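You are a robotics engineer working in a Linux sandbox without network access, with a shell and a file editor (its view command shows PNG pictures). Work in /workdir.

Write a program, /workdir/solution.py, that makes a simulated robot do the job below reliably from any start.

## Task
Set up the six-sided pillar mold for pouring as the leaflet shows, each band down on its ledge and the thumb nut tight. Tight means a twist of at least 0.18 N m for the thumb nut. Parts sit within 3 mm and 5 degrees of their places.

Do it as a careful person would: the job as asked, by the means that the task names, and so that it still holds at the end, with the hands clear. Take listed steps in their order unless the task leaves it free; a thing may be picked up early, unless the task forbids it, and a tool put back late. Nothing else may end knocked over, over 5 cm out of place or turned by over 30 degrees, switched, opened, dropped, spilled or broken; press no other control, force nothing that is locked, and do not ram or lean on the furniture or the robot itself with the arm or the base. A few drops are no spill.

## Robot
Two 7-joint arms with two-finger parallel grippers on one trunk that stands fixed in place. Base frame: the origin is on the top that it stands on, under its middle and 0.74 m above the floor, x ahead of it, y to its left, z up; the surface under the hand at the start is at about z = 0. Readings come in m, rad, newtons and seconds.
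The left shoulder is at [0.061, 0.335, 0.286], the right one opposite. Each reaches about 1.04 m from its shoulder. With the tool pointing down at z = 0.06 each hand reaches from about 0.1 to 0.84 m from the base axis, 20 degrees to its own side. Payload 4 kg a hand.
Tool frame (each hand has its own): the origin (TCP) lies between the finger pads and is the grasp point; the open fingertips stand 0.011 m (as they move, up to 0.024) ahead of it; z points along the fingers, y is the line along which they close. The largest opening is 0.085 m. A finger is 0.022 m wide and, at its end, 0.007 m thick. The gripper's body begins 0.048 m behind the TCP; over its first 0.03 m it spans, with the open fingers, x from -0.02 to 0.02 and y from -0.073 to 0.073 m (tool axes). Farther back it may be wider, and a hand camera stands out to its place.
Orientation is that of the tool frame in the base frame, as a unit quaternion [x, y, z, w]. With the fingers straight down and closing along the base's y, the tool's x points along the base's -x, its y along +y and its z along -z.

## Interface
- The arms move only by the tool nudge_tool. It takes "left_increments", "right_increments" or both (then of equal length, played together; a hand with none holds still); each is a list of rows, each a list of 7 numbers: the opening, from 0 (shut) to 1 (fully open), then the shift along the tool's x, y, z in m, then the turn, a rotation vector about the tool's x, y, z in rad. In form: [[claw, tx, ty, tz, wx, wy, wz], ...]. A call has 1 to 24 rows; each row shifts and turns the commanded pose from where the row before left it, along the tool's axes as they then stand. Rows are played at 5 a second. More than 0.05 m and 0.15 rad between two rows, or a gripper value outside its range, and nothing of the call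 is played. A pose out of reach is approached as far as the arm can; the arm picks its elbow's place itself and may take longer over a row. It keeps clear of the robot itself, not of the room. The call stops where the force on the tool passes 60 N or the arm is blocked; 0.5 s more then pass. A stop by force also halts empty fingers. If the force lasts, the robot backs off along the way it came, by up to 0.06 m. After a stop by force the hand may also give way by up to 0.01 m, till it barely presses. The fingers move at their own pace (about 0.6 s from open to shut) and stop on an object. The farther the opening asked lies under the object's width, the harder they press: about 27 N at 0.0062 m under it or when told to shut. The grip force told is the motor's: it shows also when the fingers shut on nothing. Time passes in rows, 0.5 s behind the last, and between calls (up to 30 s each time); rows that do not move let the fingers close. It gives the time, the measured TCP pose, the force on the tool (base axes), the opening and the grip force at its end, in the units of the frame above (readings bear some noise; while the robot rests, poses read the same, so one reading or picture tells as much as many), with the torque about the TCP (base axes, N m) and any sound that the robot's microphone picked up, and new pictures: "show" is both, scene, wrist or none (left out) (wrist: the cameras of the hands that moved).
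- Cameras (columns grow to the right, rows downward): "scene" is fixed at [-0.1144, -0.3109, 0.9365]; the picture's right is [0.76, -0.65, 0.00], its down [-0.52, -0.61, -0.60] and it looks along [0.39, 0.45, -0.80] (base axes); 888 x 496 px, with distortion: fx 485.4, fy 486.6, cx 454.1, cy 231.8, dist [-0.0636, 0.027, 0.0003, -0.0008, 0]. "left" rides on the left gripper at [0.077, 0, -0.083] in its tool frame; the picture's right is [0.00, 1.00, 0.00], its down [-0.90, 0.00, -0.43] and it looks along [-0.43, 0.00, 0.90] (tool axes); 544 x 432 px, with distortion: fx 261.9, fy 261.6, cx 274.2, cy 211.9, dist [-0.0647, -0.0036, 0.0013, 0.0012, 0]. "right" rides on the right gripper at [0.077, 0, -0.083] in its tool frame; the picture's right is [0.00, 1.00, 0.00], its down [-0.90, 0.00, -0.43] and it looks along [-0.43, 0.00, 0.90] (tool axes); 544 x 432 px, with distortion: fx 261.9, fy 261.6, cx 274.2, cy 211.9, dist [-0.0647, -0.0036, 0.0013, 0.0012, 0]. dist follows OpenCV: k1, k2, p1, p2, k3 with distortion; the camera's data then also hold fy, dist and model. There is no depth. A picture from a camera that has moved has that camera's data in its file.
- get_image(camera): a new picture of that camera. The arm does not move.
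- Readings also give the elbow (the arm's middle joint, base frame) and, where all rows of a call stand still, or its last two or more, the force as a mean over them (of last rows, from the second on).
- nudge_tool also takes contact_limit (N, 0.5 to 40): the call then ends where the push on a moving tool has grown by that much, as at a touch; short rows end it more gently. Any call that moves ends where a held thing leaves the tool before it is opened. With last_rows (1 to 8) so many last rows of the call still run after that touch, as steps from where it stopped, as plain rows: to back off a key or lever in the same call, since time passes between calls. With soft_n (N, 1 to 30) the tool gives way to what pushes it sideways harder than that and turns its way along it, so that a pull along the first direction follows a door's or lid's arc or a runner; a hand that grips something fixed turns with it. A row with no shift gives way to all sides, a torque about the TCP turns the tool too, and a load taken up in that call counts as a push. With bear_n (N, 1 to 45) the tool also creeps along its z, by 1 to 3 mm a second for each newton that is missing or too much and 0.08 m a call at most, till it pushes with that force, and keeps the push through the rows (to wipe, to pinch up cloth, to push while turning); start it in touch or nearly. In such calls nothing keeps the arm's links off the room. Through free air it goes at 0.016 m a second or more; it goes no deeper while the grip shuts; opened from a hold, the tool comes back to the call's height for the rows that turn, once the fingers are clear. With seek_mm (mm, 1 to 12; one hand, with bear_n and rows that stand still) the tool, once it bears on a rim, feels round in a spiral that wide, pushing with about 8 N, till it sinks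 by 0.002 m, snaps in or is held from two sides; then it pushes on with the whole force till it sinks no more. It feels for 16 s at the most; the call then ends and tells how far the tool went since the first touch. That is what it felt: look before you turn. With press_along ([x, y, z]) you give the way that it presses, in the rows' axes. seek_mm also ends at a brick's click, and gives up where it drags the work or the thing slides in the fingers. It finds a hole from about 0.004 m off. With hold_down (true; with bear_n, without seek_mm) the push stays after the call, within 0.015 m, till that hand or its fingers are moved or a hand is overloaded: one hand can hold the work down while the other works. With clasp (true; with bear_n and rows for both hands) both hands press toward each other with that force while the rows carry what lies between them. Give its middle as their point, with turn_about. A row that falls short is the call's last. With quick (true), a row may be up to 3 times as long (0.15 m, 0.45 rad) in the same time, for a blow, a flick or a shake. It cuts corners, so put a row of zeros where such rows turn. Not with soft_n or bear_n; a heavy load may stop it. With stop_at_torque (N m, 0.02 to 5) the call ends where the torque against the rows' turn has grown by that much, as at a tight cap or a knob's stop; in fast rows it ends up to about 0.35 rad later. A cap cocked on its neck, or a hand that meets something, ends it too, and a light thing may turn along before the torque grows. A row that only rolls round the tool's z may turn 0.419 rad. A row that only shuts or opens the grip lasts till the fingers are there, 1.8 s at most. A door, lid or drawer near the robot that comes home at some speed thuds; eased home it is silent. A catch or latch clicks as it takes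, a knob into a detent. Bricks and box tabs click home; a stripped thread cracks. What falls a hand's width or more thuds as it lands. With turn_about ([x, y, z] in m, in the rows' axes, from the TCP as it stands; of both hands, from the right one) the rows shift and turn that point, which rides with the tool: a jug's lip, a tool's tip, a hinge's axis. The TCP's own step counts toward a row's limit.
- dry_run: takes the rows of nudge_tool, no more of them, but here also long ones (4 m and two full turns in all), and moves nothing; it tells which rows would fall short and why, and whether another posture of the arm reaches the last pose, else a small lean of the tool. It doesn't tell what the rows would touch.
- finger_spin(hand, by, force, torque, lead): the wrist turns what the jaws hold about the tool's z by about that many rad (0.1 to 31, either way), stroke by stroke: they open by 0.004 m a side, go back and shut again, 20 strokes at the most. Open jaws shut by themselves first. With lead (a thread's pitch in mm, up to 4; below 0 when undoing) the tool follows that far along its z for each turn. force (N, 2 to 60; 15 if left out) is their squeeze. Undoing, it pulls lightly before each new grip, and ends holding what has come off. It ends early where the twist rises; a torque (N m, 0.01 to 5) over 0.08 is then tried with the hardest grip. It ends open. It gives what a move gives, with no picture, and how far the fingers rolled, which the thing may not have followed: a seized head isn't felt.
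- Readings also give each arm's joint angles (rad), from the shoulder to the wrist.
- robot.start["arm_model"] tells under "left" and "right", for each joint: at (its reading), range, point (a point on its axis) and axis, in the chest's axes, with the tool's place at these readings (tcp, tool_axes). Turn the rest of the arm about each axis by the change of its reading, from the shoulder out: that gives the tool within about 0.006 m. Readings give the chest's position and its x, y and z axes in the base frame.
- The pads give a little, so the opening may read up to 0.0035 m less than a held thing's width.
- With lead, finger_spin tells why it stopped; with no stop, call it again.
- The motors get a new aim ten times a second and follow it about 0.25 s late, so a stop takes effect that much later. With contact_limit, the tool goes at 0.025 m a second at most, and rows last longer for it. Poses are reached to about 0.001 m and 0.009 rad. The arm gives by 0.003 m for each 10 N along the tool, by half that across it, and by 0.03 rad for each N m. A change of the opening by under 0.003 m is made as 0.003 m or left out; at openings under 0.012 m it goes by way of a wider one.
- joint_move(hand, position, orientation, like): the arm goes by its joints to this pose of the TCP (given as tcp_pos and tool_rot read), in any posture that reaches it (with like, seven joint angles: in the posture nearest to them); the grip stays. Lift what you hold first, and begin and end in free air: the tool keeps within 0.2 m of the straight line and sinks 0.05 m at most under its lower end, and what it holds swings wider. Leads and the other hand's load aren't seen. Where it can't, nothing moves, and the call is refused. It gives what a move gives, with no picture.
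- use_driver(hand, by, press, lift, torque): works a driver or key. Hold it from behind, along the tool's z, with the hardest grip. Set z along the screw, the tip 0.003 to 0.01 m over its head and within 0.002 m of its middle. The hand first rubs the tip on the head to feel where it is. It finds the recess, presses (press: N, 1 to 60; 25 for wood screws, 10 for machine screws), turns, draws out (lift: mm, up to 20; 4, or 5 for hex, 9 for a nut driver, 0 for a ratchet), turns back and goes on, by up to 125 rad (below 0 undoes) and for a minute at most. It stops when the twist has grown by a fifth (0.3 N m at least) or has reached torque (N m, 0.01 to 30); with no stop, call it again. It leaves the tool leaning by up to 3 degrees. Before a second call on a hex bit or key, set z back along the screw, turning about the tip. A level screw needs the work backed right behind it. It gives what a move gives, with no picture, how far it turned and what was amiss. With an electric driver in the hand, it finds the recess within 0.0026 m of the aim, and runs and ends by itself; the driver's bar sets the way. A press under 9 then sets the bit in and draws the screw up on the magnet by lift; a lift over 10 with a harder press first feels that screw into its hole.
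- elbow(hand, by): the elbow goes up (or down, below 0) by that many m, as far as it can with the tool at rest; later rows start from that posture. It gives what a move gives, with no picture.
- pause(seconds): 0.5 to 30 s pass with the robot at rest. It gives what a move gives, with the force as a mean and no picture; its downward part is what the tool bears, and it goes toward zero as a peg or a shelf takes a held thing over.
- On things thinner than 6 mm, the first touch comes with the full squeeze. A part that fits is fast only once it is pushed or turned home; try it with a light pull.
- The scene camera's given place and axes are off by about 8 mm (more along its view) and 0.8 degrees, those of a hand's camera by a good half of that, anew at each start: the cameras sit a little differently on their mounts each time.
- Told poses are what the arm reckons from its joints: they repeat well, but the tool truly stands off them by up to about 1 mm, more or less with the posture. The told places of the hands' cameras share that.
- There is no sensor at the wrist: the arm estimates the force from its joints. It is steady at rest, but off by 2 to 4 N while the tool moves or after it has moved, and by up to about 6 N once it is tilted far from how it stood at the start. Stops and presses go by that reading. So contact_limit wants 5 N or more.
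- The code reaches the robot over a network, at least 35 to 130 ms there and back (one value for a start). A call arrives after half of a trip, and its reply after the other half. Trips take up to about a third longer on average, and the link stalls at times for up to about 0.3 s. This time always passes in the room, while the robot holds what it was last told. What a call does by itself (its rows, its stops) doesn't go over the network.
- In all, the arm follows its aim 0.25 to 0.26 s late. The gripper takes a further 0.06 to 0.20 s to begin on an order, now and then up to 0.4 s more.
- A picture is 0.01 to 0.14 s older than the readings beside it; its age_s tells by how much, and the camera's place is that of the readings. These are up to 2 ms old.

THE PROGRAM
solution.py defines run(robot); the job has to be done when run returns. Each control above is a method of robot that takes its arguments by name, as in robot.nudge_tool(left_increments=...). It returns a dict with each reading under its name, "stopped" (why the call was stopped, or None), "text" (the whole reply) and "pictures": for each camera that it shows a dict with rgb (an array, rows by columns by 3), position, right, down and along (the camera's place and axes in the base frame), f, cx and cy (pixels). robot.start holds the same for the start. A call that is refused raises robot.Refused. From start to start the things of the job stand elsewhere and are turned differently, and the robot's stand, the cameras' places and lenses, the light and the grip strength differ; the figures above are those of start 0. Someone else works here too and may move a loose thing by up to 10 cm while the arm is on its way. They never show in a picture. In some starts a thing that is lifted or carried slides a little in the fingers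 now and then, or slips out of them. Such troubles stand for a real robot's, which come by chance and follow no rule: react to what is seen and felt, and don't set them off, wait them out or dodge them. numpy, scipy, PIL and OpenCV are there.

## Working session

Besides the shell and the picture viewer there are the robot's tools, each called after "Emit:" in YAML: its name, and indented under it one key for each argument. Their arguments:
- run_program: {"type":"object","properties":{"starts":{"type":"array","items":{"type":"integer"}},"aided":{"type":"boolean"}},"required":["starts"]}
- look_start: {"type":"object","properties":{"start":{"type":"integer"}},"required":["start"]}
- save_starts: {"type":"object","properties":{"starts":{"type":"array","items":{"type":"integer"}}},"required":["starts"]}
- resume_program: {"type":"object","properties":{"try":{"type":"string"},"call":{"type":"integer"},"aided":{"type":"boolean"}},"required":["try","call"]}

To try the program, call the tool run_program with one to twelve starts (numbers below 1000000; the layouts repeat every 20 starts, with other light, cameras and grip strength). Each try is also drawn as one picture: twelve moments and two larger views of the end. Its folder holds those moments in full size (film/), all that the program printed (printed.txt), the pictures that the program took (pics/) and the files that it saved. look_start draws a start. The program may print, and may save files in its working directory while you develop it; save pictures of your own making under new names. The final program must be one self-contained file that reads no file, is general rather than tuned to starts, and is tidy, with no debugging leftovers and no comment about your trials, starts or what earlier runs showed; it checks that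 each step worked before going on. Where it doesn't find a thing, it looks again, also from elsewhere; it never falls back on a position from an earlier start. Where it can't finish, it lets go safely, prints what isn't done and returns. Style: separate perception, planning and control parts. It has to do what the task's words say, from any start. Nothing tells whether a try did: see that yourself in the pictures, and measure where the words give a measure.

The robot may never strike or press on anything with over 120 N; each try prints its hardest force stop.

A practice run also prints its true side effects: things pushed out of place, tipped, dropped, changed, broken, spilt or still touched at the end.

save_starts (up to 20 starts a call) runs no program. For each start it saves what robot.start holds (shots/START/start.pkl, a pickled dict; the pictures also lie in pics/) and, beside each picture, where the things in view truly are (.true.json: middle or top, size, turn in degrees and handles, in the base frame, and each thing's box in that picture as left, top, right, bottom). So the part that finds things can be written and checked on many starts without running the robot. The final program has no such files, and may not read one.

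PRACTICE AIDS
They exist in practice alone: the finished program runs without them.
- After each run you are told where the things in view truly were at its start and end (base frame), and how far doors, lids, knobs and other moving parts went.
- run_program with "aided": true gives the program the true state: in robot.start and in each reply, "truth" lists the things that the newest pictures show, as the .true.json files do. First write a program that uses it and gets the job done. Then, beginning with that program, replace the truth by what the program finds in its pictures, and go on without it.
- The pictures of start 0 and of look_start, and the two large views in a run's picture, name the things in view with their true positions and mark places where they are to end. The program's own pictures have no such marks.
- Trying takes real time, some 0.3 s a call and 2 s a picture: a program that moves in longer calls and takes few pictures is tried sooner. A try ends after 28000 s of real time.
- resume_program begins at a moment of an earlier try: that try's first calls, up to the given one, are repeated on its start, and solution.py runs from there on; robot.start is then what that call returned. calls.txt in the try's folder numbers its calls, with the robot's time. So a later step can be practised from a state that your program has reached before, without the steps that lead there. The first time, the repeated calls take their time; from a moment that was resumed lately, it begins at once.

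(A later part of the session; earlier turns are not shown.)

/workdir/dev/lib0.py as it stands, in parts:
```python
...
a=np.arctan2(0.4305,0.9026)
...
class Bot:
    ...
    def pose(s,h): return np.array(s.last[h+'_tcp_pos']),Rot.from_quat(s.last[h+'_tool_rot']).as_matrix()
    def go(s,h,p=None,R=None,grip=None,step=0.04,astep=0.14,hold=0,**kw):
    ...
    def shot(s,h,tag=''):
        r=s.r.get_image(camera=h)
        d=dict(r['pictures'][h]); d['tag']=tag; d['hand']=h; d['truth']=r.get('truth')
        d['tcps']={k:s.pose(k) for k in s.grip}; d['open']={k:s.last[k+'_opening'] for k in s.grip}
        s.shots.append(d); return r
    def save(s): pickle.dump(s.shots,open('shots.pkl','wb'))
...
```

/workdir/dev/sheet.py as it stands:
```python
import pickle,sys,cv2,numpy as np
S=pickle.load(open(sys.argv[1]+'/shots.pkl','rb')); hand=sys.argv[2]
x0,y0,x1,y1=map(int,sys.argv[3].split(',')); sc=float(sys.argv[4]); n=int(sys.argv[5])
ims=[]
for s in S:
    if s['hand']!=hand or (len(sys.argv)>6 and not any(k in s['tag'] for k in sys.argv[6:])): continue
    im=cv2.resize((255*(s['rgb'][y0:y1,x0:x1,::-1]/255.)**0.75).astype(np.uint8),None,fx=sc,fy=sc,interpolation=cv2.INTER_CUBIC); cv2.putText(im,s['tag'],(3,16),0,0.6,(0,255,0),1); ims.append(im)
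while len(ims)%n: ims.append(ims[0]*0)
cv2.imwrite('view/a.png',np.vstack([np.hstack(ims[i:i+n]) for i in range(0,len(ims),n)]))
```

View /workdir/view/a.png

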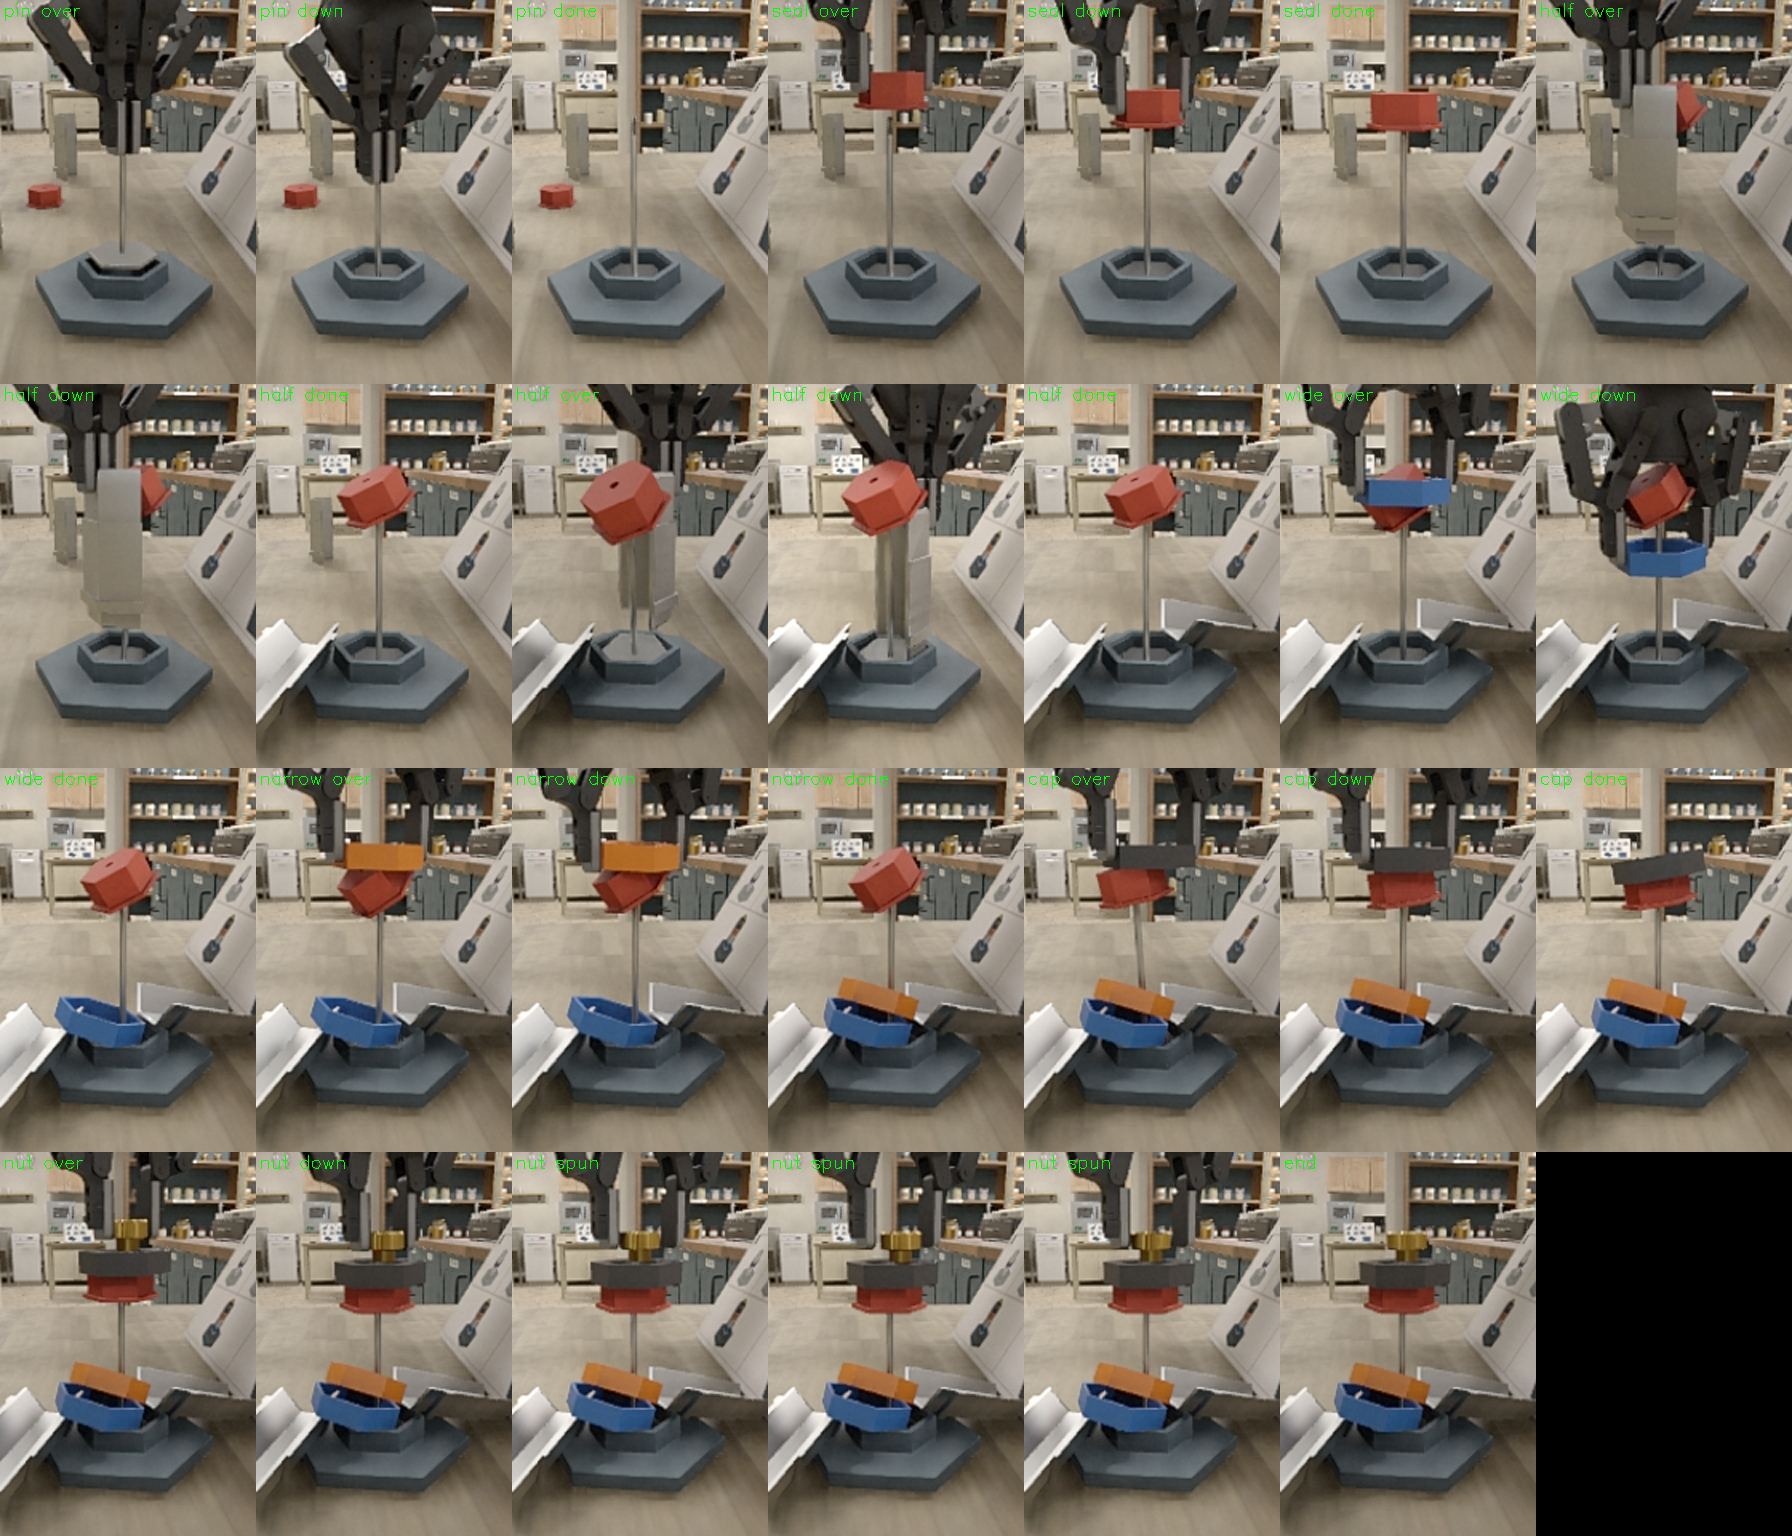

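```bash
cd /workdir && sed -n 24,42p runs/009_start2/calls.txt; cat > dev/exp3.py <<'EOF'
def run(robot):
    b=Bot(robot); h='left'; o='right'; b.grip[h]=0.039/0.085
    def look(tag,*names):
        r=b.shot(o,tag)
        print('   ',tag,[(x['name'][-4:],x['centre'],x['yaw'],x.get('tilt')) for x in r['truth'] if x['name'] in names])
    p=b.pose(h)[0]; print(p)
    c=p+[0.0,-0.0017,0]
    b.go(h,c); look('over','mold seal','wick pin')
    for z in list(np.arange(0.174,0.15,-0.002))+list(np.arange(0.15,0.095,-0.008)):
        b.go(h,[c[0],c[1],z],step=0.002,hold=2); look('z %.3f'%z,'mold seal','wick pin','mold foot')
        if b.last[h+'_force'][2]>30: break
    b.go(h,grip=0.7,hold=3); look('open','mold seal','wick pin')
    b.go(h,[c[0],c[1],0.24]); look('up','mold seal','wick pin')
    b.save()
EOF
cat dev/lib0.py dev/exp3.py > solution.py
```

```text
24 35.6 s nudge_tool
25 35.7 s get_image
26 36.5 s nudge_tool
27 38.1 s nudge_tool
28 39.3 s nudge_tool
29 41.1 s nudge_tool
30 42.9 s nudge_tool
31 43.0 s get_image
32 46.0 s nudge_tool
33 47.0 s nudge_tool
34 47.1 s get_image
35 47.2 s get_image
36 49.0 s nudge_tool
37 49.1 s get_image
38 50.9 s nudge_tool
39 52.2 s nudge_tool
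40 52.3 s get_image
41 53.1 s nudge_tool
42 54.7 s nudge_tool
```

Emit:
resume_program:
  try: "009_start2"
  call: 33
  aided: true

```text
start 2: the program ran to its end; ended at 77 s after 36 calls; force stops 0; side effects: none; picture: runs/010_start2/film.png
truly, at the start (base frame, m): mold foot middle [0.393, 0.024, 0.015], turned -71.0 degrees; wick pin middle [0.404, 0.206, 0.064], turned 93.0 degrees; mold seal middle [0.313, 0.289, 0.012], turned -161.0 degrees; mold half middle [0.262, 0.11, 0.055], turned 84.0 degrees; mold half middle [0.334, 0.446, 0.055], turned 71.0 degrees; wide band middle [0.246, -0.013, 0.008], turned 2.0 degrees; narrow band middle [0.111, -0.028, 0.008], turned -36.0 degrees; centering cap middle [0.474, -0.166, 0.008], turned 177.0 degrees; thumb nut middle [0.151, 0.102, 0.01], turned 83.0 degrees; leaflet middle [0.613, 0.158, 0.133], turned -93.0 degrees
truly, at the end (base frame, m): mold foot middle [0.393, 0.024, 0.015], turned -71.0 degrees; wick pin middle [0.394, 0.024, 0.078], turned 49.0 degrees; mold seal middle [0.394, 0.023, 0.138], turned 109.0 degrees; mold half middle [0.262, 0.11, 0.055], turned 84.0 degrees; mold half middle [0.334, 0.446, 0.055], turned 71.0 degrees; wide band middle [0.246, -0.013, 0.008], turned 2.0 degrees; narrow band middle [0.111, -0.028, 0.008], turned -36.0 degrees; centering cap middle [0.474, -0.166, 0.008], turned 177.0 degrees; thumb nut middle [0.151, 0.102, 0.01], turned 83.0 degrees; leaflet middle [0.613, 0.158, 0.133], turned -93.0 degrees
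 pin', [0.393, 0.024, 0.078], 48.0, 0), ('seal', [0.393, 0.023, 0.148], 109.0, 2)]
left t 58.8 err [ 0.  -0.3  2.7] [-0.13 -0.19 -0.  ] F [-1.3, -0.6, 7.8] op 0.04 3.4
    z 0.162 [('foot', [0.393, 0.024, 0.015], -71.0, 0), (' pin', [0.393, 0.024, 0.078], 48.0, 0), ('seal', [0.393, 0.023, 0.147], 109.0, 2)]
left t 60.3 err [ 0.2 -0.4  3.2] [-0.07 -0.09 -0.  ] F [-2.1, -0.1, 8.5] op 0.0412 7.2
    z 0.160 [('foot', [0.393, 0.024, 0.015], -71.0, 0), (' pin', [0.393, 0.023, 0.078], 48.0, 0), ('seal', [0.393, 0.023, 0.147], 109.0, 2)]
left t 61.8 err [ 0.2 -0.4  4.4] [-0.13 -0.19 -0.  ] F [-1.9, -0.7, 10.5] op 0.0412 7.7
    z 0.158 [('foot', [0.393, 0.024, 0.015], -71.0, 0), (' pin', [0.393, 0.024, 0.078], 48.0, 0), ('seal', [0.393, 0.023, 0.146], 109.0, 2)]
left t 63.3 err [ 0.1 -0.3  4.7] [-0.13 -0.19 -0.  ] F [-2.4, -0.5, 12.0] op 0.0412 7.3
    z 0.156 [('foot', [0.393, 0.024, 0.015], -71.0, 0), (' pin', [0.393, 0.024, 0.078], 48.0, 0), ('seal', [0.394, 0.023, 0.144], 109.0, 2)]
left t 64.8 err [ 0.2 -0.5  5.1] [-0.13 -0.19 -0.  ] F [-2.3, -0.2, 12.5] op 0.0412 7.3
    z 0.154 [('foot', [0.393, 0.024, 0.015], -71.0, 0), (' pin', [0.393, 0.024, 0.078], 48.0, 0), ('seal', [0.394, 0.023, 0.144], 109.0, 2)]
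left t 66.3 err [ 0.6 -0.6  5.4] [-0.13 -0.19 -0.  ] F [-2.5, -0.4, 13.5] op 0.0412 7.8
    z 0.152 [('foot', [0.393, 0.024, 0.015], -71.0, 0), (' pin', [0.393, 0.023, 0.078], 48.0, 0), ('seal', [0.394, 0.023, 0.144], 109.0, 1)]
left t 67.6 err [ 0.6 -0.9  6.2] [-0.13 -0.19 -0.  ] F [-2.5, -0.6, 14.3] op 0.0412 7.8
    z 0.150 [('foot', [0.393, 0.024, 0.015], -71.0, 0), (' pin', [0.393, 0.023, 0.078], 48.0, 0), ('seal', [0.394, 0.023, 0.143], 109.0, 1)]
left t 69.7 err [ 0.8 -1.   9.4] [-0.11 -0.35 -0.  ] F [-3.1, 1.0, 22.1] op 0.0412 7.1
    z 0.142 [('foot', [0.393, 0.024, 0.015], -71.0, 0), (' pin', [0.393, 0.023, 0.078], 48.0, 0), ('seal', [0.394, 0.023, 0.138], 109.0, 0)]
left t 72.6 err [ 1.3 -1.8 16.5] [-0.11 -0.35  0.  ] F [-7.1, 7.1, 53.8] op 0.0432 13.2
    z 0.134 [('foot', [0.393, 0.024, 0.015], -71.0, 0), (' pin', [0.394, 0.023, 0.078], 48.0, 1), ('seal', [0.394, 0.022, 0.138], 109.0, 1)]
left t 75.5 err [-0.2  0.5  1. ] [0.07 0.09 0.  ] F [-1.4, 0.0, 1.5] op 0.0601 0.1
    open [(' pin', [0.394, 0.024, 0.078], 49.0, 0), ('seal', [0.394, 0.023, 0.138], 109.0, 0)]
left t 76.8 err [ -1.9   2.  -25.3] [ 0.08  0.51 -0.16] F [-0.7, 0.3, -1.0] op 0.0601 0.0
    up [(' pin', [0.394, 0.024, 0.078], 49.0, 0), ('seal', [0.394, 0.023, 0.138], 109.0, 0)]
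```

```bash
cd /workdir && cut -c1-170 runs/010_start2/printed.txt | head -16; python dev/sheet.py runs/010_start2 right 235,90,315,190 3.2 7
```

```text
[0.3936 0.0241 0.1823]
left t 47.8 err [-0.4  0.7 -0.7] [ 0.03 -0.16  0.16] F [-2.1, -0.2, 0.8] op 0.04 3.5
    over [(' pin', [0.393, 0.024, 0.078], 48.0, 0), ('seal', [0.393, 0.024, 0.16], 109.0, 0)]
left t 49.9 err [-0.3  0.8 -1. ] [0.   0.   0.16] F [-1.8, -0.9, 1.8] op 0.04 4.4
    z 0.174 [('foot', [0.393, 0.024, 0.015], -71.0, 0), (' pin', [0.393, 0.024, 0.078], 48.0, 0), ('seal', [0.393, 0.024, 0.151], 109.0, 0)]
left t 51.4 err [-0.2  0.5  0.4] [ 0.03 -0.16  0.16] F [-2.3, -0.2, 3.7] op 0.04 3.9
    z 0.172 [('foot', [0.393, 0.024, 0.015], -71.0, 0), (' pin', [0.393, 0.024, 0.078], 48.0, 0), ('seal', [0.393, 0.024, 0.151], 109.0, 0)]
left t 52.9 err [-0.2  0.2  2. ] [-0.07 -0.09  0.16] F [-2.4, -0.2, 6.1] op 0.04 3.2
    z 0.170 [('foot', [0.393, 0.024, 0.015], -71.0, 0), (' pin', [0.393, 0.023, 0.078], 48.0, 0), ('seal', [0.393, 0.023, 0.15], 109.0, 0)]
STOP stopped in row 3 (left hand): the held thing left the tool; the commanded pose is now the measured one
left t 54.0 err [-0.3  0.2  1.1] [-0.07 -0.09  0.16] F [-1.1, -1.0, 5.0] op 0.0404 4.3
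    z 0.168 [('foot', [0.393, 0.024, 0.015], -71.0, 0), (' pin', [0.393, 0.024, 0.078], 48.0, 0), ('seal', [0.393, 0.024, 0.149], 109.0, 1)]
left t 55.4 err [ 0.  -0.4  1.9] [0. 0. 0.] F [-1.7, -0.1, 7.6] op 0.0404 4.1
    z 0.166 [('foot', [0.393, 0.024, 0.015], -71.0, 0), (' pin', [0.393, 0.023, 0.078], 48.0, 0), ('seal', [0.393, 0.023, 0.148], 109.0, 2)]
STOP stopped in row 4 (left hand): the held thing left the tool; the commanded pose is now the measured one
left t 57.1 err [ 0.2 -0.8  2.1] [0.07 0.09 0.  ] F [-1.6, 0.0, 3.4] op 0.0404 3.8
```

View /workdir/view/a.png

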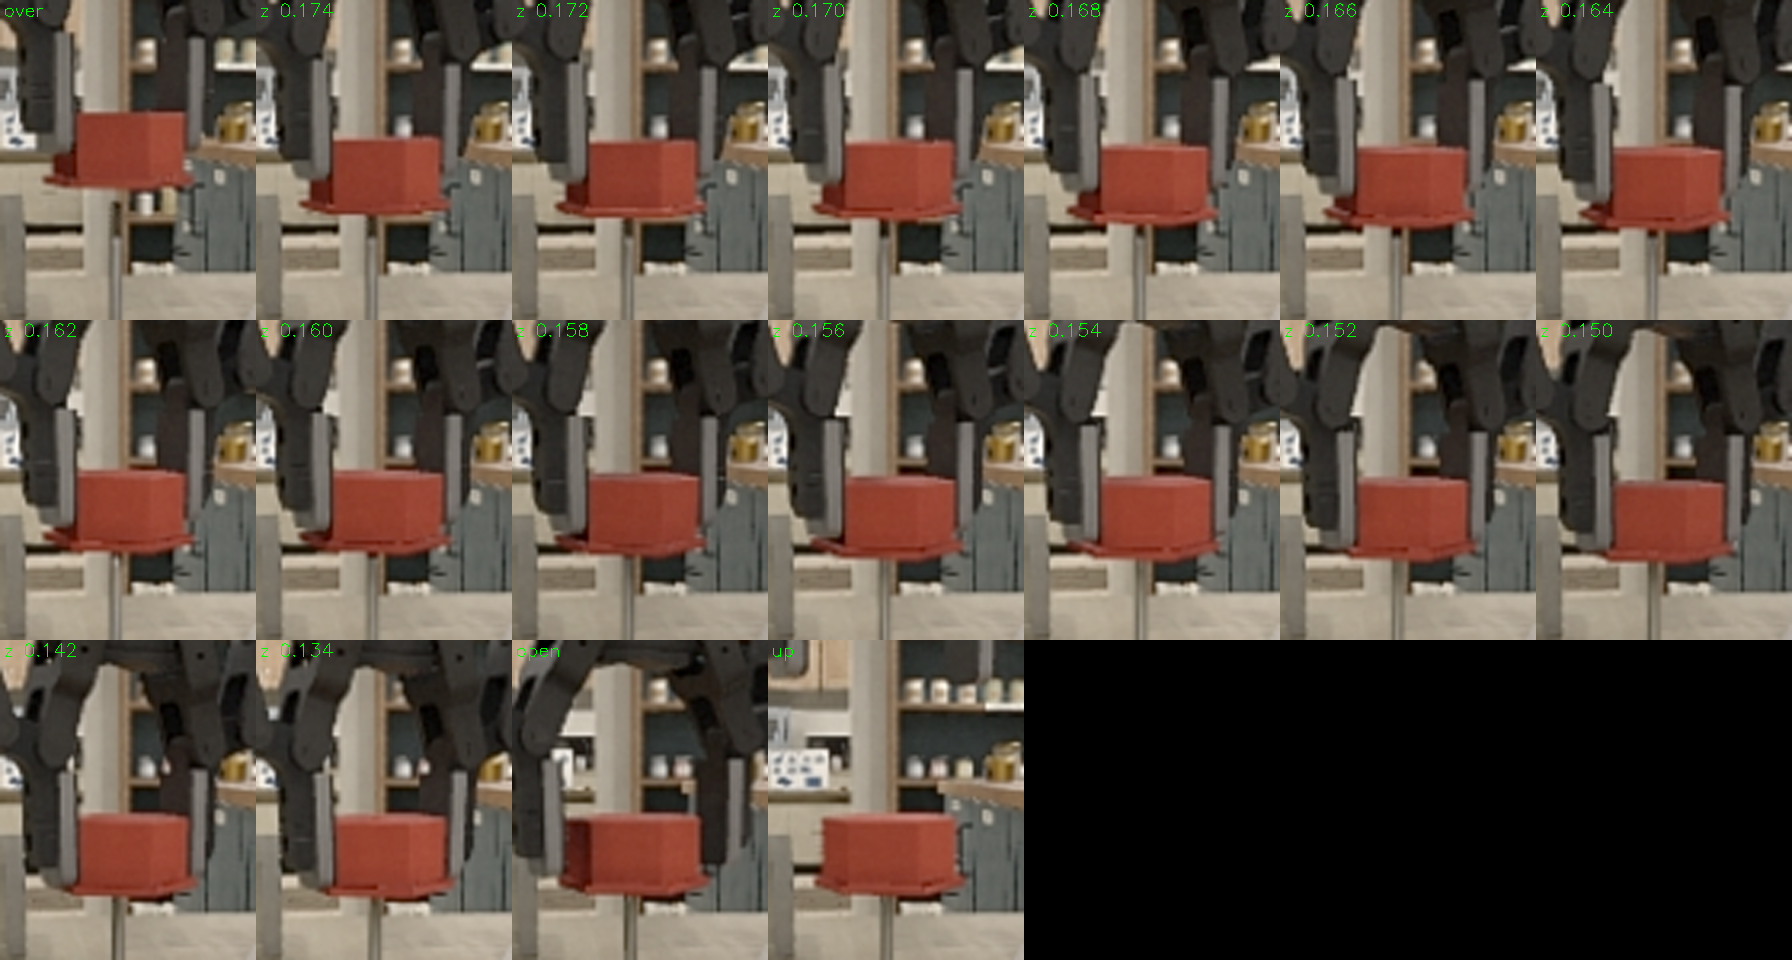

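```bash
cd /workdir && python - <<'EOF'
import pickle,cv2,numpy as np
S=pickle.load(open('runs/005_start13/shots.pkl','rb'))
ims=[]
for i in (0,1,2,3,5,6):
    s=S[i]; im=s['rgb'].astype(int); m=(im[...,0]>1.8*im[...,1])&(im[...,0]>30)
    m=cv2.morphologyEx(m.astype(np.uint8),cv2.MORPH_OPEN,np.ones((5,5)))
    n,lab,st,c=cv2.connectedComponentsWithStats(m); k=1+st[1:,4].argmax(); h=int(max(st[k,2:4])*0.75)
    o=cv2.getRectSubPix(s['rgb'][...,::-1].copy(),(2*h,2*h),tuple(map(float,c[k]))); o=cv2.resize((255*(o/255.)**0.6).astype(np.uint8),(500,500),interpolation=cv2.INTER_CUBIC); cv2.putText(o,s['tag'],(3,16),0,0.6,(0,255,0),1); ims.append(o)
cv2.imwrite('view/a.png',np.vstack([np.hstack(ims[:3]),np.hstack(ims[3:])]))
S=pickle.load(open('runs/003_start5/shots.pkl','rb')); print([(i,s.get('tag')) for i,s in enumerate(S)])
S=pickle.load(open('runs/009_start2/shots.pkl','rb')); print([(i,s.get('tag')) for i,s in enumerate(S) if s['hand']=='left'])
EOF
python dev/sheet.py runs/009_start2 left 122,130,422,432 1.5 4 seal half
```

```text
[(0, 'foot'), (1, 'foot'), (2, 'foot'), (3, 'half'), (4, 'half'), (5, 'half'), (6, 'half'), (7, 'half'), (8, 'half'), (9, 'half'), (10, 'half'), (11, 'half'), (12, 'pin'), (13, 'pin'), (14, 'seal'), (15, 'seal'), (16, 'seal'), (17, 'narrow'), (18, 'narrow'), (19, 'wide'), (20, 'wide'), (21, 'cap'), (22, 'cap'), (23, 'nut'), (24, 'nut')]
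[(0, 'wick pin pre'), (1, 'wick pin held'), (2, 'pin over'), (6, 'mold seal pre'), (7, 'mold seal held'), (8, 'seal over'), (12, 'mold half pre'), (13, 'mold half held'), (14, 'half over'), (18, 'mold half pre'), (19, 'mold half held'), (20, 'half over'), (24, 'wide band pre'), (25, 'wide band held'), (26, 'wide over'), (30, 'narrow band pre'), (31, 'narrow band held'), (35, 'centering cap pre'), (36, 'centering cap held'), (37, 'cap over'), (41, 'thumb nut pre'), (42, 'thumb nut held'), (43, 'nut over')]
```

View /workdir/view/a.png

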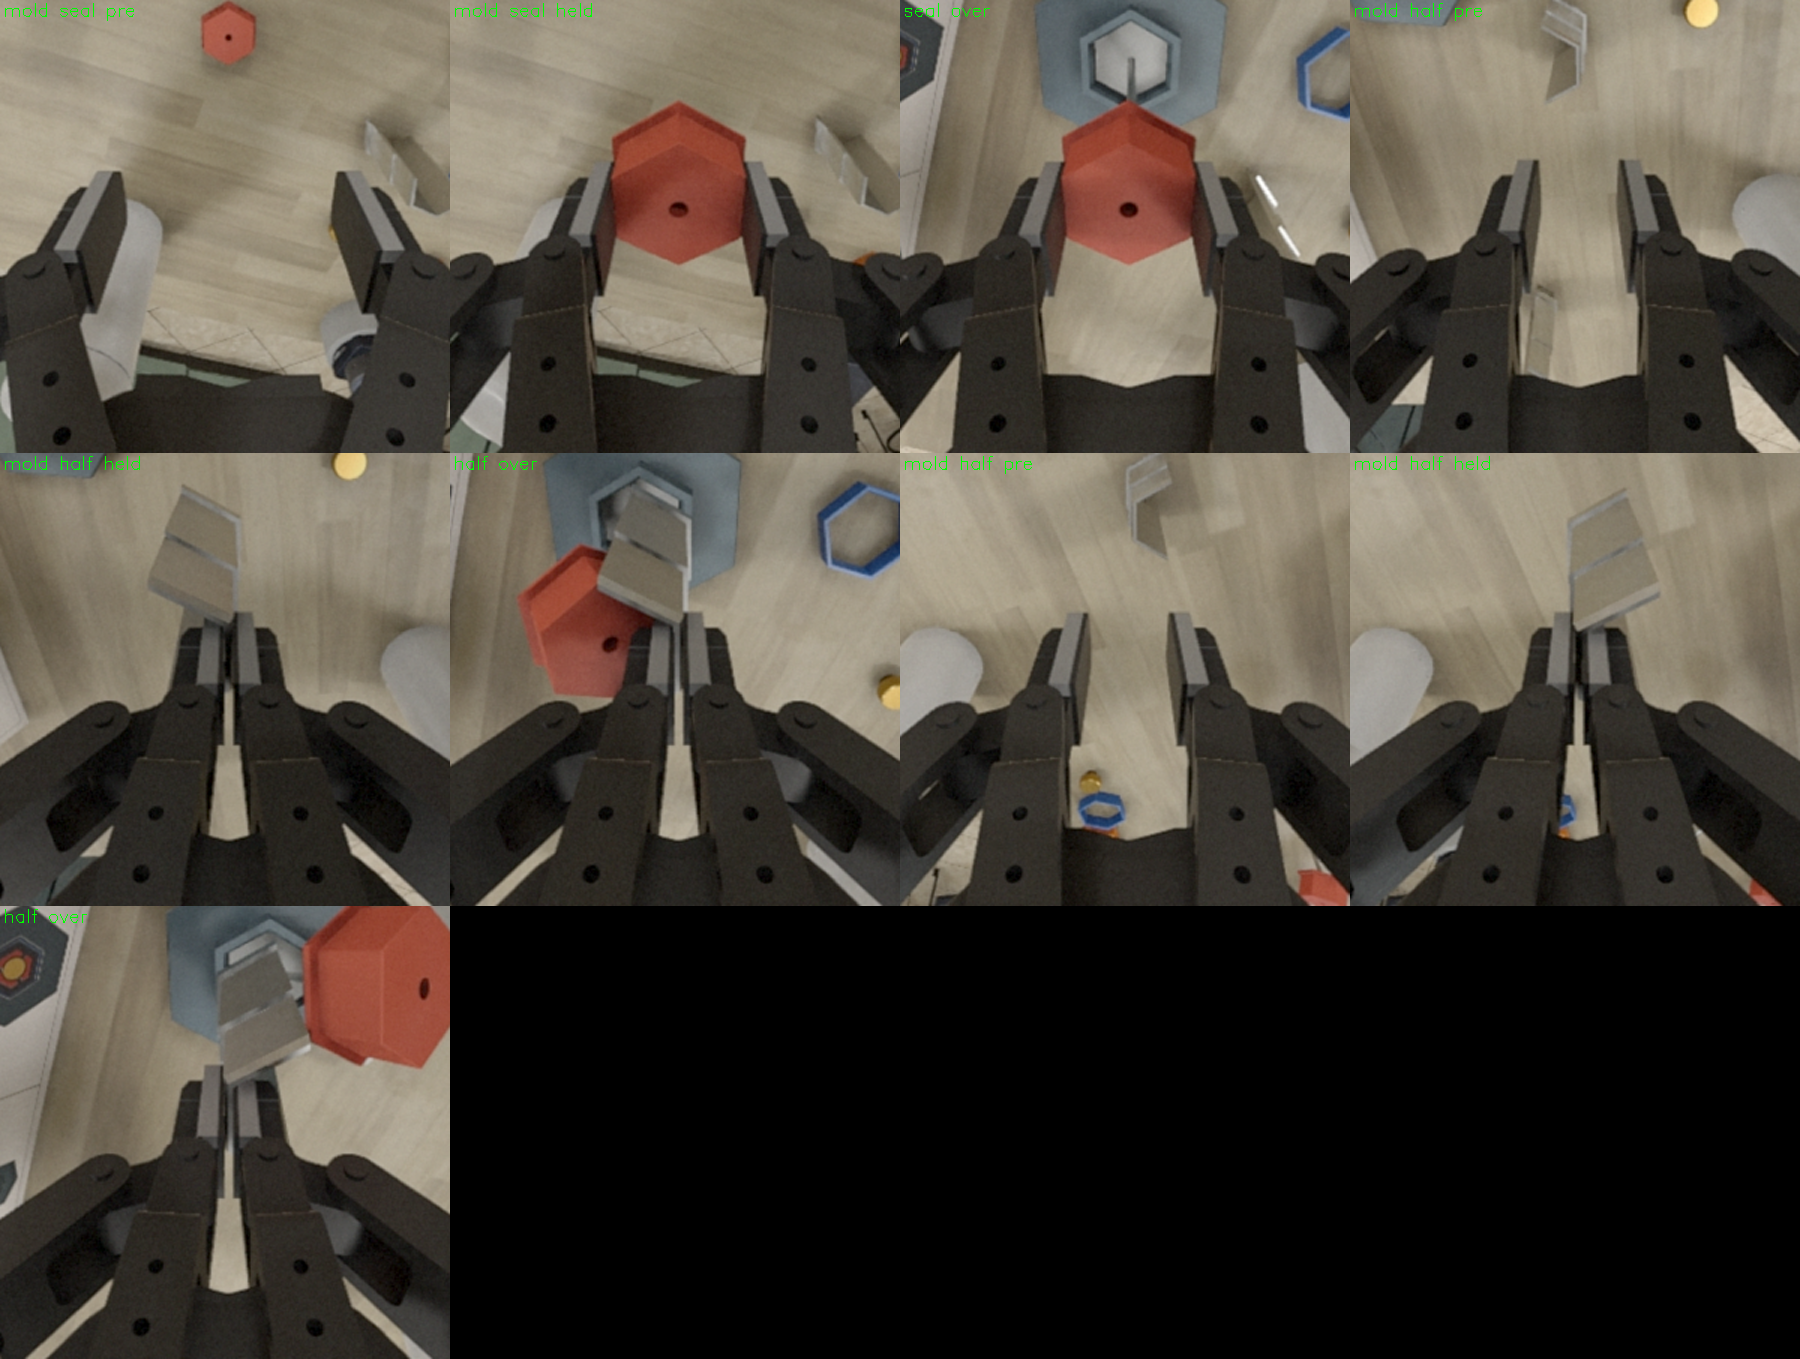

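```bash
cd /workdir && python - <<'EOF'
import pickle,cv2,numpy as np
S=pickle.load(open('runs/005_start13/shots.pkl','rb'))
ims=[]
for i in (1,2,3,4,5,6):
    s=S[i]; im=s['rgb'].astype(int); m=(im[...,0]>1.8*im[...,1])&(im[...,0]>30)
    m=cv2.morphologyEx(m.astype(np.uint8),cv2.MORPH_OPEN,np.ones((5,5)))
    n,lab,st,c=cv2.connectedComponentsWithStats(m); k=1+st[1:,4].argmax(); h=int(max(st[k,2:4])*0.75)
    o=cv2.getRectSubPix(s['rgb'][...,::-1].copy(),(2*h,2*h),tuple(map(float,c[k]))); o=cv2.resize((255*(o/255.)**0.6).astype(np.uint8),(400,400),interpolation=cv2.INTER_CUBIC); cv2.putText(o,s['tag'],(3,16),0,0.6,(0,255,0),1); ims.append(o)
cv2.imwrite('view/b.png',np.vstack([np.hstack(ims[:3]),np.hstack(ims[3:])]))
EOF
```

```text
(no output)
```

View /workdir/view/b.png

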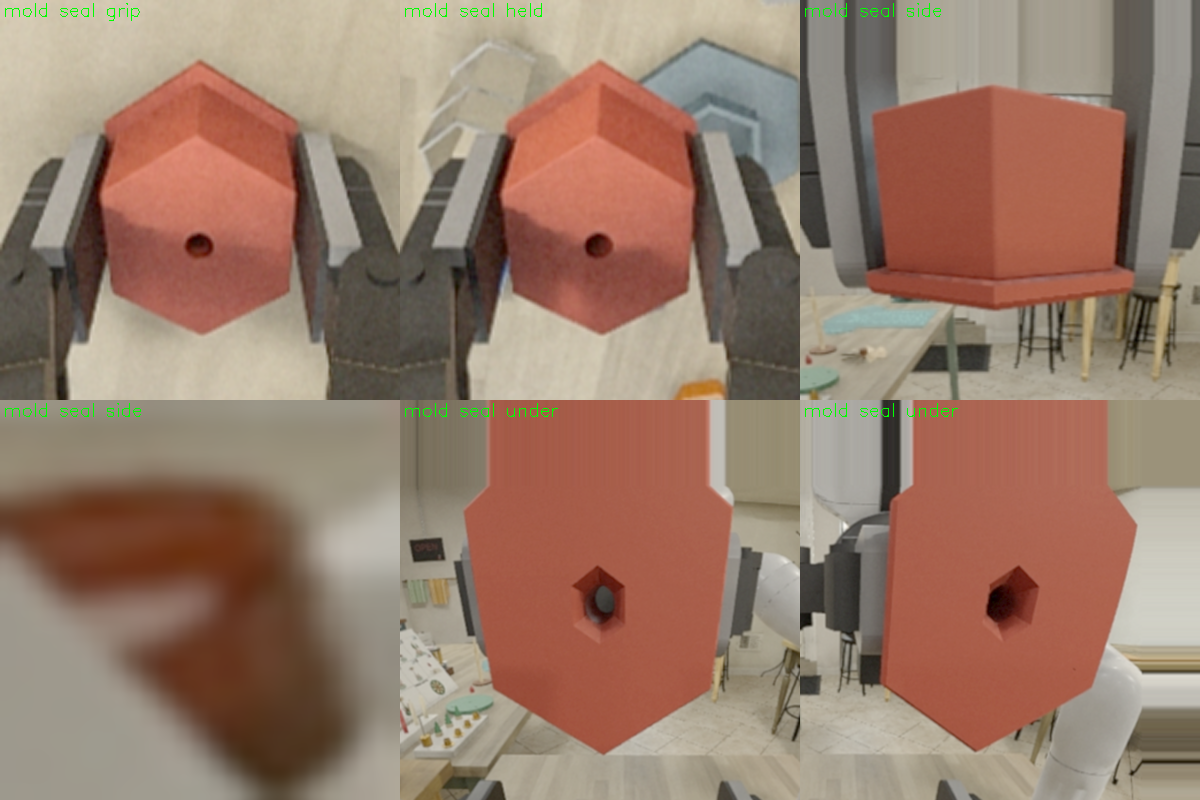

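```bash
cd /workdir && cat > dev/exp3.py <<'EOF'
def run(robot):
    b=Bot(robot); h='left'; o='right'; b.grip[h]=0.039/0.085
    def look(tag,*names):
        r=b.shot(o,tag)
        print('   ',tag,[(x['name'][-4:],x['centre'],x['yaw'],x.get('tilt')) for x in r['truth'] if x['name'] in names])
    p=b.pose(h)[0]; print(p)
    c=p+[0.0,-0.0019,0]
    b.go(h,c); look('over','mold seal','wick pin')
    b.go(h,[c[0],c[1],0.174],step=0.002); look('in','mold seal','wick pin')
    b.go(h,grip=0.045/0.085,hold=3); look('open','mold seal','wick pin')
    for i in range(3):
        robot.pause(seconds=2); look('wait','mold seal','wick pin')
    b.go(h,grip=0.7,hold=3); look('open','mold seal','wick pin')
    b.go(h,[c[0],c[1],0.2]); look('up','mold seal','wick pin')
    b.go(h,grip=0.012/0.085,hold=3)
    for z in np.arange(0.182,0.11,-0.004):
        b.go(h,[c[0],c[1],z],step=0.002,hold=2); look('z %.3f'%z,'mold seal','wick pin')
        if b.last[h+'_force'][2]>35: break
    b.go(h,[c[0],c[1],0.22]); look('up','mold seal','wick pin')
    b.save()
EOF
cat dev/lib0.py dev/exp3.py > solution.py
```

```text
(no output)
```

Emit:
resume_program:
  try: "009_start2"
  call: 33
  aided: true

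```text
start 2: the program ran to its end; ended at 98 s after 55 calls; force stops 0; side effects: none; picture: runs/011_start2/film.png
truly, at the start (base frame, m): mold foot middle [0.393, 0.024, 0.015], turned -71.0 degrees; wick pin middle [0.404, 0.206, 0.064], turned 93.0 degrees; mold seal middle [0.313, 0.289, 0.012], turned -161.0 degrees; mold half middle [0.262, 0.11, 0.055], turned 84.0 degrees; mold half middle [0.334, 0.446, 0.055], turned 71.0 degrees; wide band middle [0.246, -0.013, 0.008], turned 2.0 degrees; narrow band middle [0.111, -0.028, 0.008], turned -36.0 degrees; centering cap middle [0.474, -0.166, 0.008], turned 177.0 degrees; thumb nut middle [0.151, 0.102, 0.01], turned 83.0 degrees; leaflet middle [0.613, 0.158, 0.133], turned -93.0 degrees
truly, at the end (base frame, m): mold foot middle [0.393, 0.024, 0.015], turned -71.0 degrees; wick pin middle [0.393, 0.024, 0.078], turned 49.0 degrees; mold seal middle [0.394, 0.023, 0.076], turned 109.0 degrees; mold half middle [0.262, 0.11, 0.055], turned 84.0 degrees; mold half middle [0.334, 0.446, 0.055], turned 71.0 degrees; wide band middle [0.246, -0.013, 0.008], turned 2.0 degrees; narrow band middle [0.111, -0.028, 0.008], turned -36.0 degrees; centering cap middle [0.474, -0.166, 0.008], turned 177.0 degrees; thumb nut middle [0.151, 0.102, 0.01], turned 83.0 degrees; leaflet middle [0.613, 0.158, 0.133], turned -93.0 degrees
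 0.2
    z 0.162 [(' pin', [0.393, 0.023, 0.078], 48.0, 0), ('seal', [0.394, 0.023, 0.124], 109.0, 0)]
left t 78.1 err [-0.2  0.  -2. ] [-0.19  0.13 -0.  ] F [-2.2, 1.6, 14.3] op 0.0116 0.1
    z 0.158 [(' pin', [0.393, 0.023, 0.078], 48.0, 0), ('seal', [0.394, 0.023, 0.12], 109.0, 0)]
left t 79.8 err [-0.2  0.1 -1.7] [-0.19  0.13 -0.  ] F [-2.1, 1.5, 14.5] op 0.0116 0.2
    z 0.154 [(' pin', [0.393, 0.023, 0.078], 48.0, 0), ('seal', [0.394, 0.023, 0.116], 109.0, 0)]
left t 81.5 err [-0.4 -0.2 -1.8] [-0.19  0.13 -0.  ] F [-1.4, 0.5, 14.0] op 0.0116 0.1
    z 0.150 [(' pin', [0.393, 0.023, 0.078], 48.0, 0), ('seal', [0.394, 0.023, 0.112], 109.0, 0)]
left t 83.4 err [-0.2  0.3 -1.5] [-0.19  0.13 -0.16] F [-2.7, 0.2, 14.9] op 0.0116 0.5
    z 0.146 [(' pin', [0.393, 0.023, 0.078], 48.0, 0), ('seal', [0.394, 0.023, 0.108], 109.0, 0)]
left t 85.1 err [-0.2  0.2 -2.2] [-0.19  0.13 -0.  ] F [-2.1, 0.5, 13.6] op 0.0116 0.6
    z 0.142 [(' pin', [0.393, 0.023, 0.078], 48.0, 0), ('seal', [0.394, 0.023, 0.103], 109.0, 0)]
left t 86.8 err [-0.2  0.1 -1.7] [-0.19  0.13 -0.  ] F [-1.5, 0.6, 13.6] op 0.0116 0.7
    z 0.138 [(' pin', [0.393, 0.023, 0.078], 48.0, 0), ('seal', [0.394, 0.023, 0.1], 109.0, 0)]
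left t 88.5 err [-0.2  0.3 -1.7] [-0.19  0.13 -0.  ] F [-2.3, 1.2, 14.7] op 0.0116 0.5
    z 0.134 [(' pin', [0.393, 0.023, 0.078], 48.0, 0), ('seal', [0.394, 0.023, 0.096], 109.0, 0)]
left t 90.2 err [-0.3  0.2 -1.5] [-0.19  0.13 -0.  ] F [-1.9, 1.0, 14.6] op 0.0116 0.3
    z 0.130 [(' pin', [0.393, 0.023, 0.078], 48.0, 0), ('seal', [0.394, 0.023, 0.092], 109.0, 0)]
left t 91.8 err [-0.3  0.2 -1.6] [-0.19  0.13 -0.  ] F [-2.0, 0.2, 14.3] op 0.0116 0.2
    z 0.126 [(' pin', [0.393, 0.023, 0.078], 48.0, 0), ('seal', [0.394, 0.023, 0.088], 109.0, 0)]
left t 93.5 err [-0.4  0.1 -1.3] [-0.19  0.13 -0.  ] F [-2.5, 0.1, 14.1] op 0.0116 0.2
    z 0.122 [(' pin', [0.393, 0.023, 0.078], 48.0, 0), ('seal', [0.394, 0.023, 0.085], 109.0, 0)]
left t 95.2 err [-0.3  0.1 -1.8] [-0.19  0.13 -0.  ] F [-2.8, -0.3, 14.2] op 0.0116 0.0
    z 0.118 [(' pin', [0.393, 0.023, 0.078], 48.0, 0), ('seal', [0.394, 0.023, 0.08], 109.0, 0)]
left t 96.9 err [-0.1  0.3 -1.2] [-0.19  0.13 -0.  ] F [-2.6, -0.4, 14.4] op 0.0116 0.2
    z 0.114 [(' pin', [0.393, 0.023, 0.078], 48.0, 0), ('seal', [0.394, 0.023, 0.076], 109.0, 0)]
left t 98.2 err [ 0.2  1.2 -7.1] [-0.19  0.13 -0.  ] F [0.4, -0.9, 0.3] op 0.0116 0.0
    up [(' pin', [0.393, 0.024, 0.078], 49.0, 0), ('seal', [0.394, 0.023, 0.076], 109.0, 0)]
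```

```bash
cd /workdir && cut -c1-150 runs/011_start2/printed.txt | sed 's/\[[^]]*\] F/F/' | head -70
```

```text
[0.3936 0.0241 0.1823]
left t 47.8 err [-0.4  0.9 -0.7] F [-2.0, 0.0, 0.8] op 0.04 3.5
    over [(' pin', [0.393, 0.024, 0.078], 48.0, 0), ('seal', [0.393, 0.024, 0.16], 109.0, 0)]
left t 49.7 err [-0.5  0.3 -0.4] F [-1.4, -0.8, 0.4] op 0.04 4.3
    in [(' pin', [0.393, 0.024, 0.078], 48.0, 0), ('seal', [0.393, 0.023, 0.152], 109.0, 0)]
left t 51.4 err [-0.2  0.6 -0.5] F [-1.3, -0.8, 1.0] op 0.0449 0.0
    open [(' pin', [0.393, 0.024, 0.078], 48.0, 0), ('seal', [0.393, 0.024, 0.15], 109.0, 1)]
    wait [(' pin', [0.393, 0.024, 0.078], 48.0, 0), ('seal', [0.393, 0.024, 0.15], 109.0, 1)]
    wait [(' pin', [0.393, 0.024, 0.078], 48.0, 0), ('seal', [0.393, 0.024, 0.15], 109.0, 1)]
    wait [(' pin', [0.393, 0.024, 0.078], 48.0, 0), ('seal', [0.393, 0.024, 0.15], 109.0, 1)]
left t 61.3 err [-0.2  0.6 -0.6] F [-1.4, -0.8, 1.1] op 0.0601 0.1
    open [(' pin', [0.393, 0.024, 0.078], 48.0, 0), ('seal', [0.393, 0.024, 0.15], 109.0, 1)]
left t 62.2 err [-0.3  1.   0.6] F [-0.5, -0.6, -0.6] op 0.0601 0.0
    up [(' pin', [0.393, 0.024, 0.078], 48.0, 0), ('seal', [0.393, 0.024, 0.15], 109.0, 1)]
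left t 64.1 err [-0.3  0.7 -0.2] F [-0.4, -0.3, -0.6] op 0.0116 0.0
left t 67.1 err [ 0.  -0.1  2.6] F [-1.5, -0.3, 7.8] op 0.0116 0.3
    z 0.182 [(' pin', [0.393, 0.023, 0.078], 48.0, 0), ('seal', [0.394, 0.023, 0.148], 109.0, 0)]
left t 68.8 err [ 0.2 -0.1  4.3] F [-1.1, 0.3, 11.2] op 0.0116 0.6
    z 0.178 [(' pin', [0.393, 0.023, 0.078], 48.0, 0), ('seal', [0.394, 0.023, 0.146], 109.0, 0)]
left t 70.5 err [ 0.1 -0.3  6.1] F [-1.6, 1.0, 14.1] op 0.0116 0.2
    z 0.174 [(' pin', [0.394, 0.023, 0.078], 48.0, 0), ('seal', [0.394, 0.023, 0.144], 109.0, 0)]
left t 72.2 err [-0.4 -0.2  6.5] F [-1.4, 0.6, 15.1] op 0.0116 0.2
    z 0.170 [(' pin', [0.393, 0.023, 0.078], 48.0, 0), ('seal', [0.394, 0.023, 0.14], 109.0, 0)]
left t 73.9 err [-0.2 -0.5  8.6] F [-2.0, 1.4, 20.4] op 0.0116 0.5
    z 0.166 [(' pin', [0.393, 0.023, 0.078], 48.0, 0), ('seal', [0.394, 0.022, 0.138], 109.0, 0)]
left t 76.4 err [-0.1  0.1 -2.1] F [-1.8, 1.2, 13.9] op 0.0116 0.2
    z 0.162 [(' pin', [0.393, 0.023, 0.078], 48.0, 0), ('seal', [0.394, 0.023, 0.124], 109.0, 0)]
left t 78.1 err [-0.2  0.  -2. ] F [-2.2, 1.6, 14.3] op 0.0116 0.1
    z 0.158 [(' pin', [0.393, 0.023, 0.078], 48.0, 0), ('seal', [0.394, 0.023, 0.12], 109.0, 0)]
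left t 79.8 err [-0.2  0.1 -1.7] F [-2.1, 1.5, 14.5] op 0.0116 0.2
    z 0.154 [(' pin', [0.393, 0.023, 0.078], 48.0, 0), ('seal', [0.394, 0.023, 0.116], 109.0, 0)]
left t 81.5 err [-0.4 -0.2 -1.8] F [-1.4, 0.5, 14.0] op 0.0116 0.1
    z 0.150 [(' pin', [0.393, 0.023, 0.078], 48.0, 0), ('seal', [0.394, 0.023, 0.112], 109.0, 0)]
left t 83.4 err [-0.2  0.3 -1.5] F [-2.7, 0.2, 14.9] op 0.0116 0.5
    z 0.146 [(' pin', [0.393, 0.023, 0.078], 48.0, 0), ('seal', [0.394, 0.023, 0.108], 109.0, 0)]
left t 85.1 err [-0.2  0.2 -2.2] F [-2.1, 0.5, 13.6] op 0.0116 0.6
    z 0.142 [(' pin', [0.393, 0.023, 0.078], 48.0, 0), ('seal', [0.394, 0.023, 0.103], 109.0, 0)]
left t 86.8 err [-0.2  0.1 -1.7] F [-1.5, 0.6, 13.6] op 0.0116 0.7
    z 0.138 [(' pin', [0.393, 0.023, 0.078], 48.0, 0), ('seal', [0.394, 0.023, 0.1], 109.0, 0)]
left t 88.5 err [-0.2  0.3 -1.7] F [-2.3, 1.2, 14.7] op 0.0116 0.5
    z 0.134 [(' pin', [0.393, 0.023, 0.078], 48.0, 0), ('seal', [0.394, 0.023, 0.096], 109.0, 0)]
left t 90.2 err [-0.3  0.2 -1.5] F [-1.9, 1.0, 14.6] op 0.0116 0.3
    z 0.130 [(' pin', [0.393, 0.023, 0.078], 48.0, 0), ('seal', [0.394, 0.023, 0.092], 109.0, 0)]
left t 91.8 err [-0.3  0.2 -1.6] F [-2.0, 0.2, 14.3] op 0.0116 0.2
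    z 0.126 [(' pin', [0.393, 0.023, 0.078], 48.0, 0), ('seal', [0.394, 0.023, 0.088], 109.0, 0)]
left t 93.5 err [-0.4  0.1 -1.3] F [-2.5, 0.1, 14.1] op 0.0116 0.2
    z 0.122 [(' pin', [0.393, 0.023, 0.078], 48.0, 0), ('seal', [0.394, 0.023, 0.085], 109.0, 0)]
left t 95.2 err [-0.3  0.1 -1.8] F [-2.8, -0.3, 14.2] op 0.0116 0.0
    z 0.118 [(' pin', [0.393, 0.023, 0.078], 48.0, 0), ('seal', [0.394, 0.023, 0.08], 109.0, 0)]
left t 96.9 err [-0.1  0.3 -1.2] F [-2.6, -0.4, 14.4] op 0.0116 0.2
    z 0.114 [(' pin', [0.393, 0.023, 0.078], 48.0, 0), ('seal', [0.394, 0.023, 0.076], 109.0, 0)]
left t 98.2 err [ 0.2  1.2 -7.1] F [0.4, -0.9, 0.3] op 0.0116 0.0
    up [(' pin', [0.393, 0.024, 0.078], 49.0, 0), ('seal', [0.394, 0.023, 0.076], 109.0, 0)]
```

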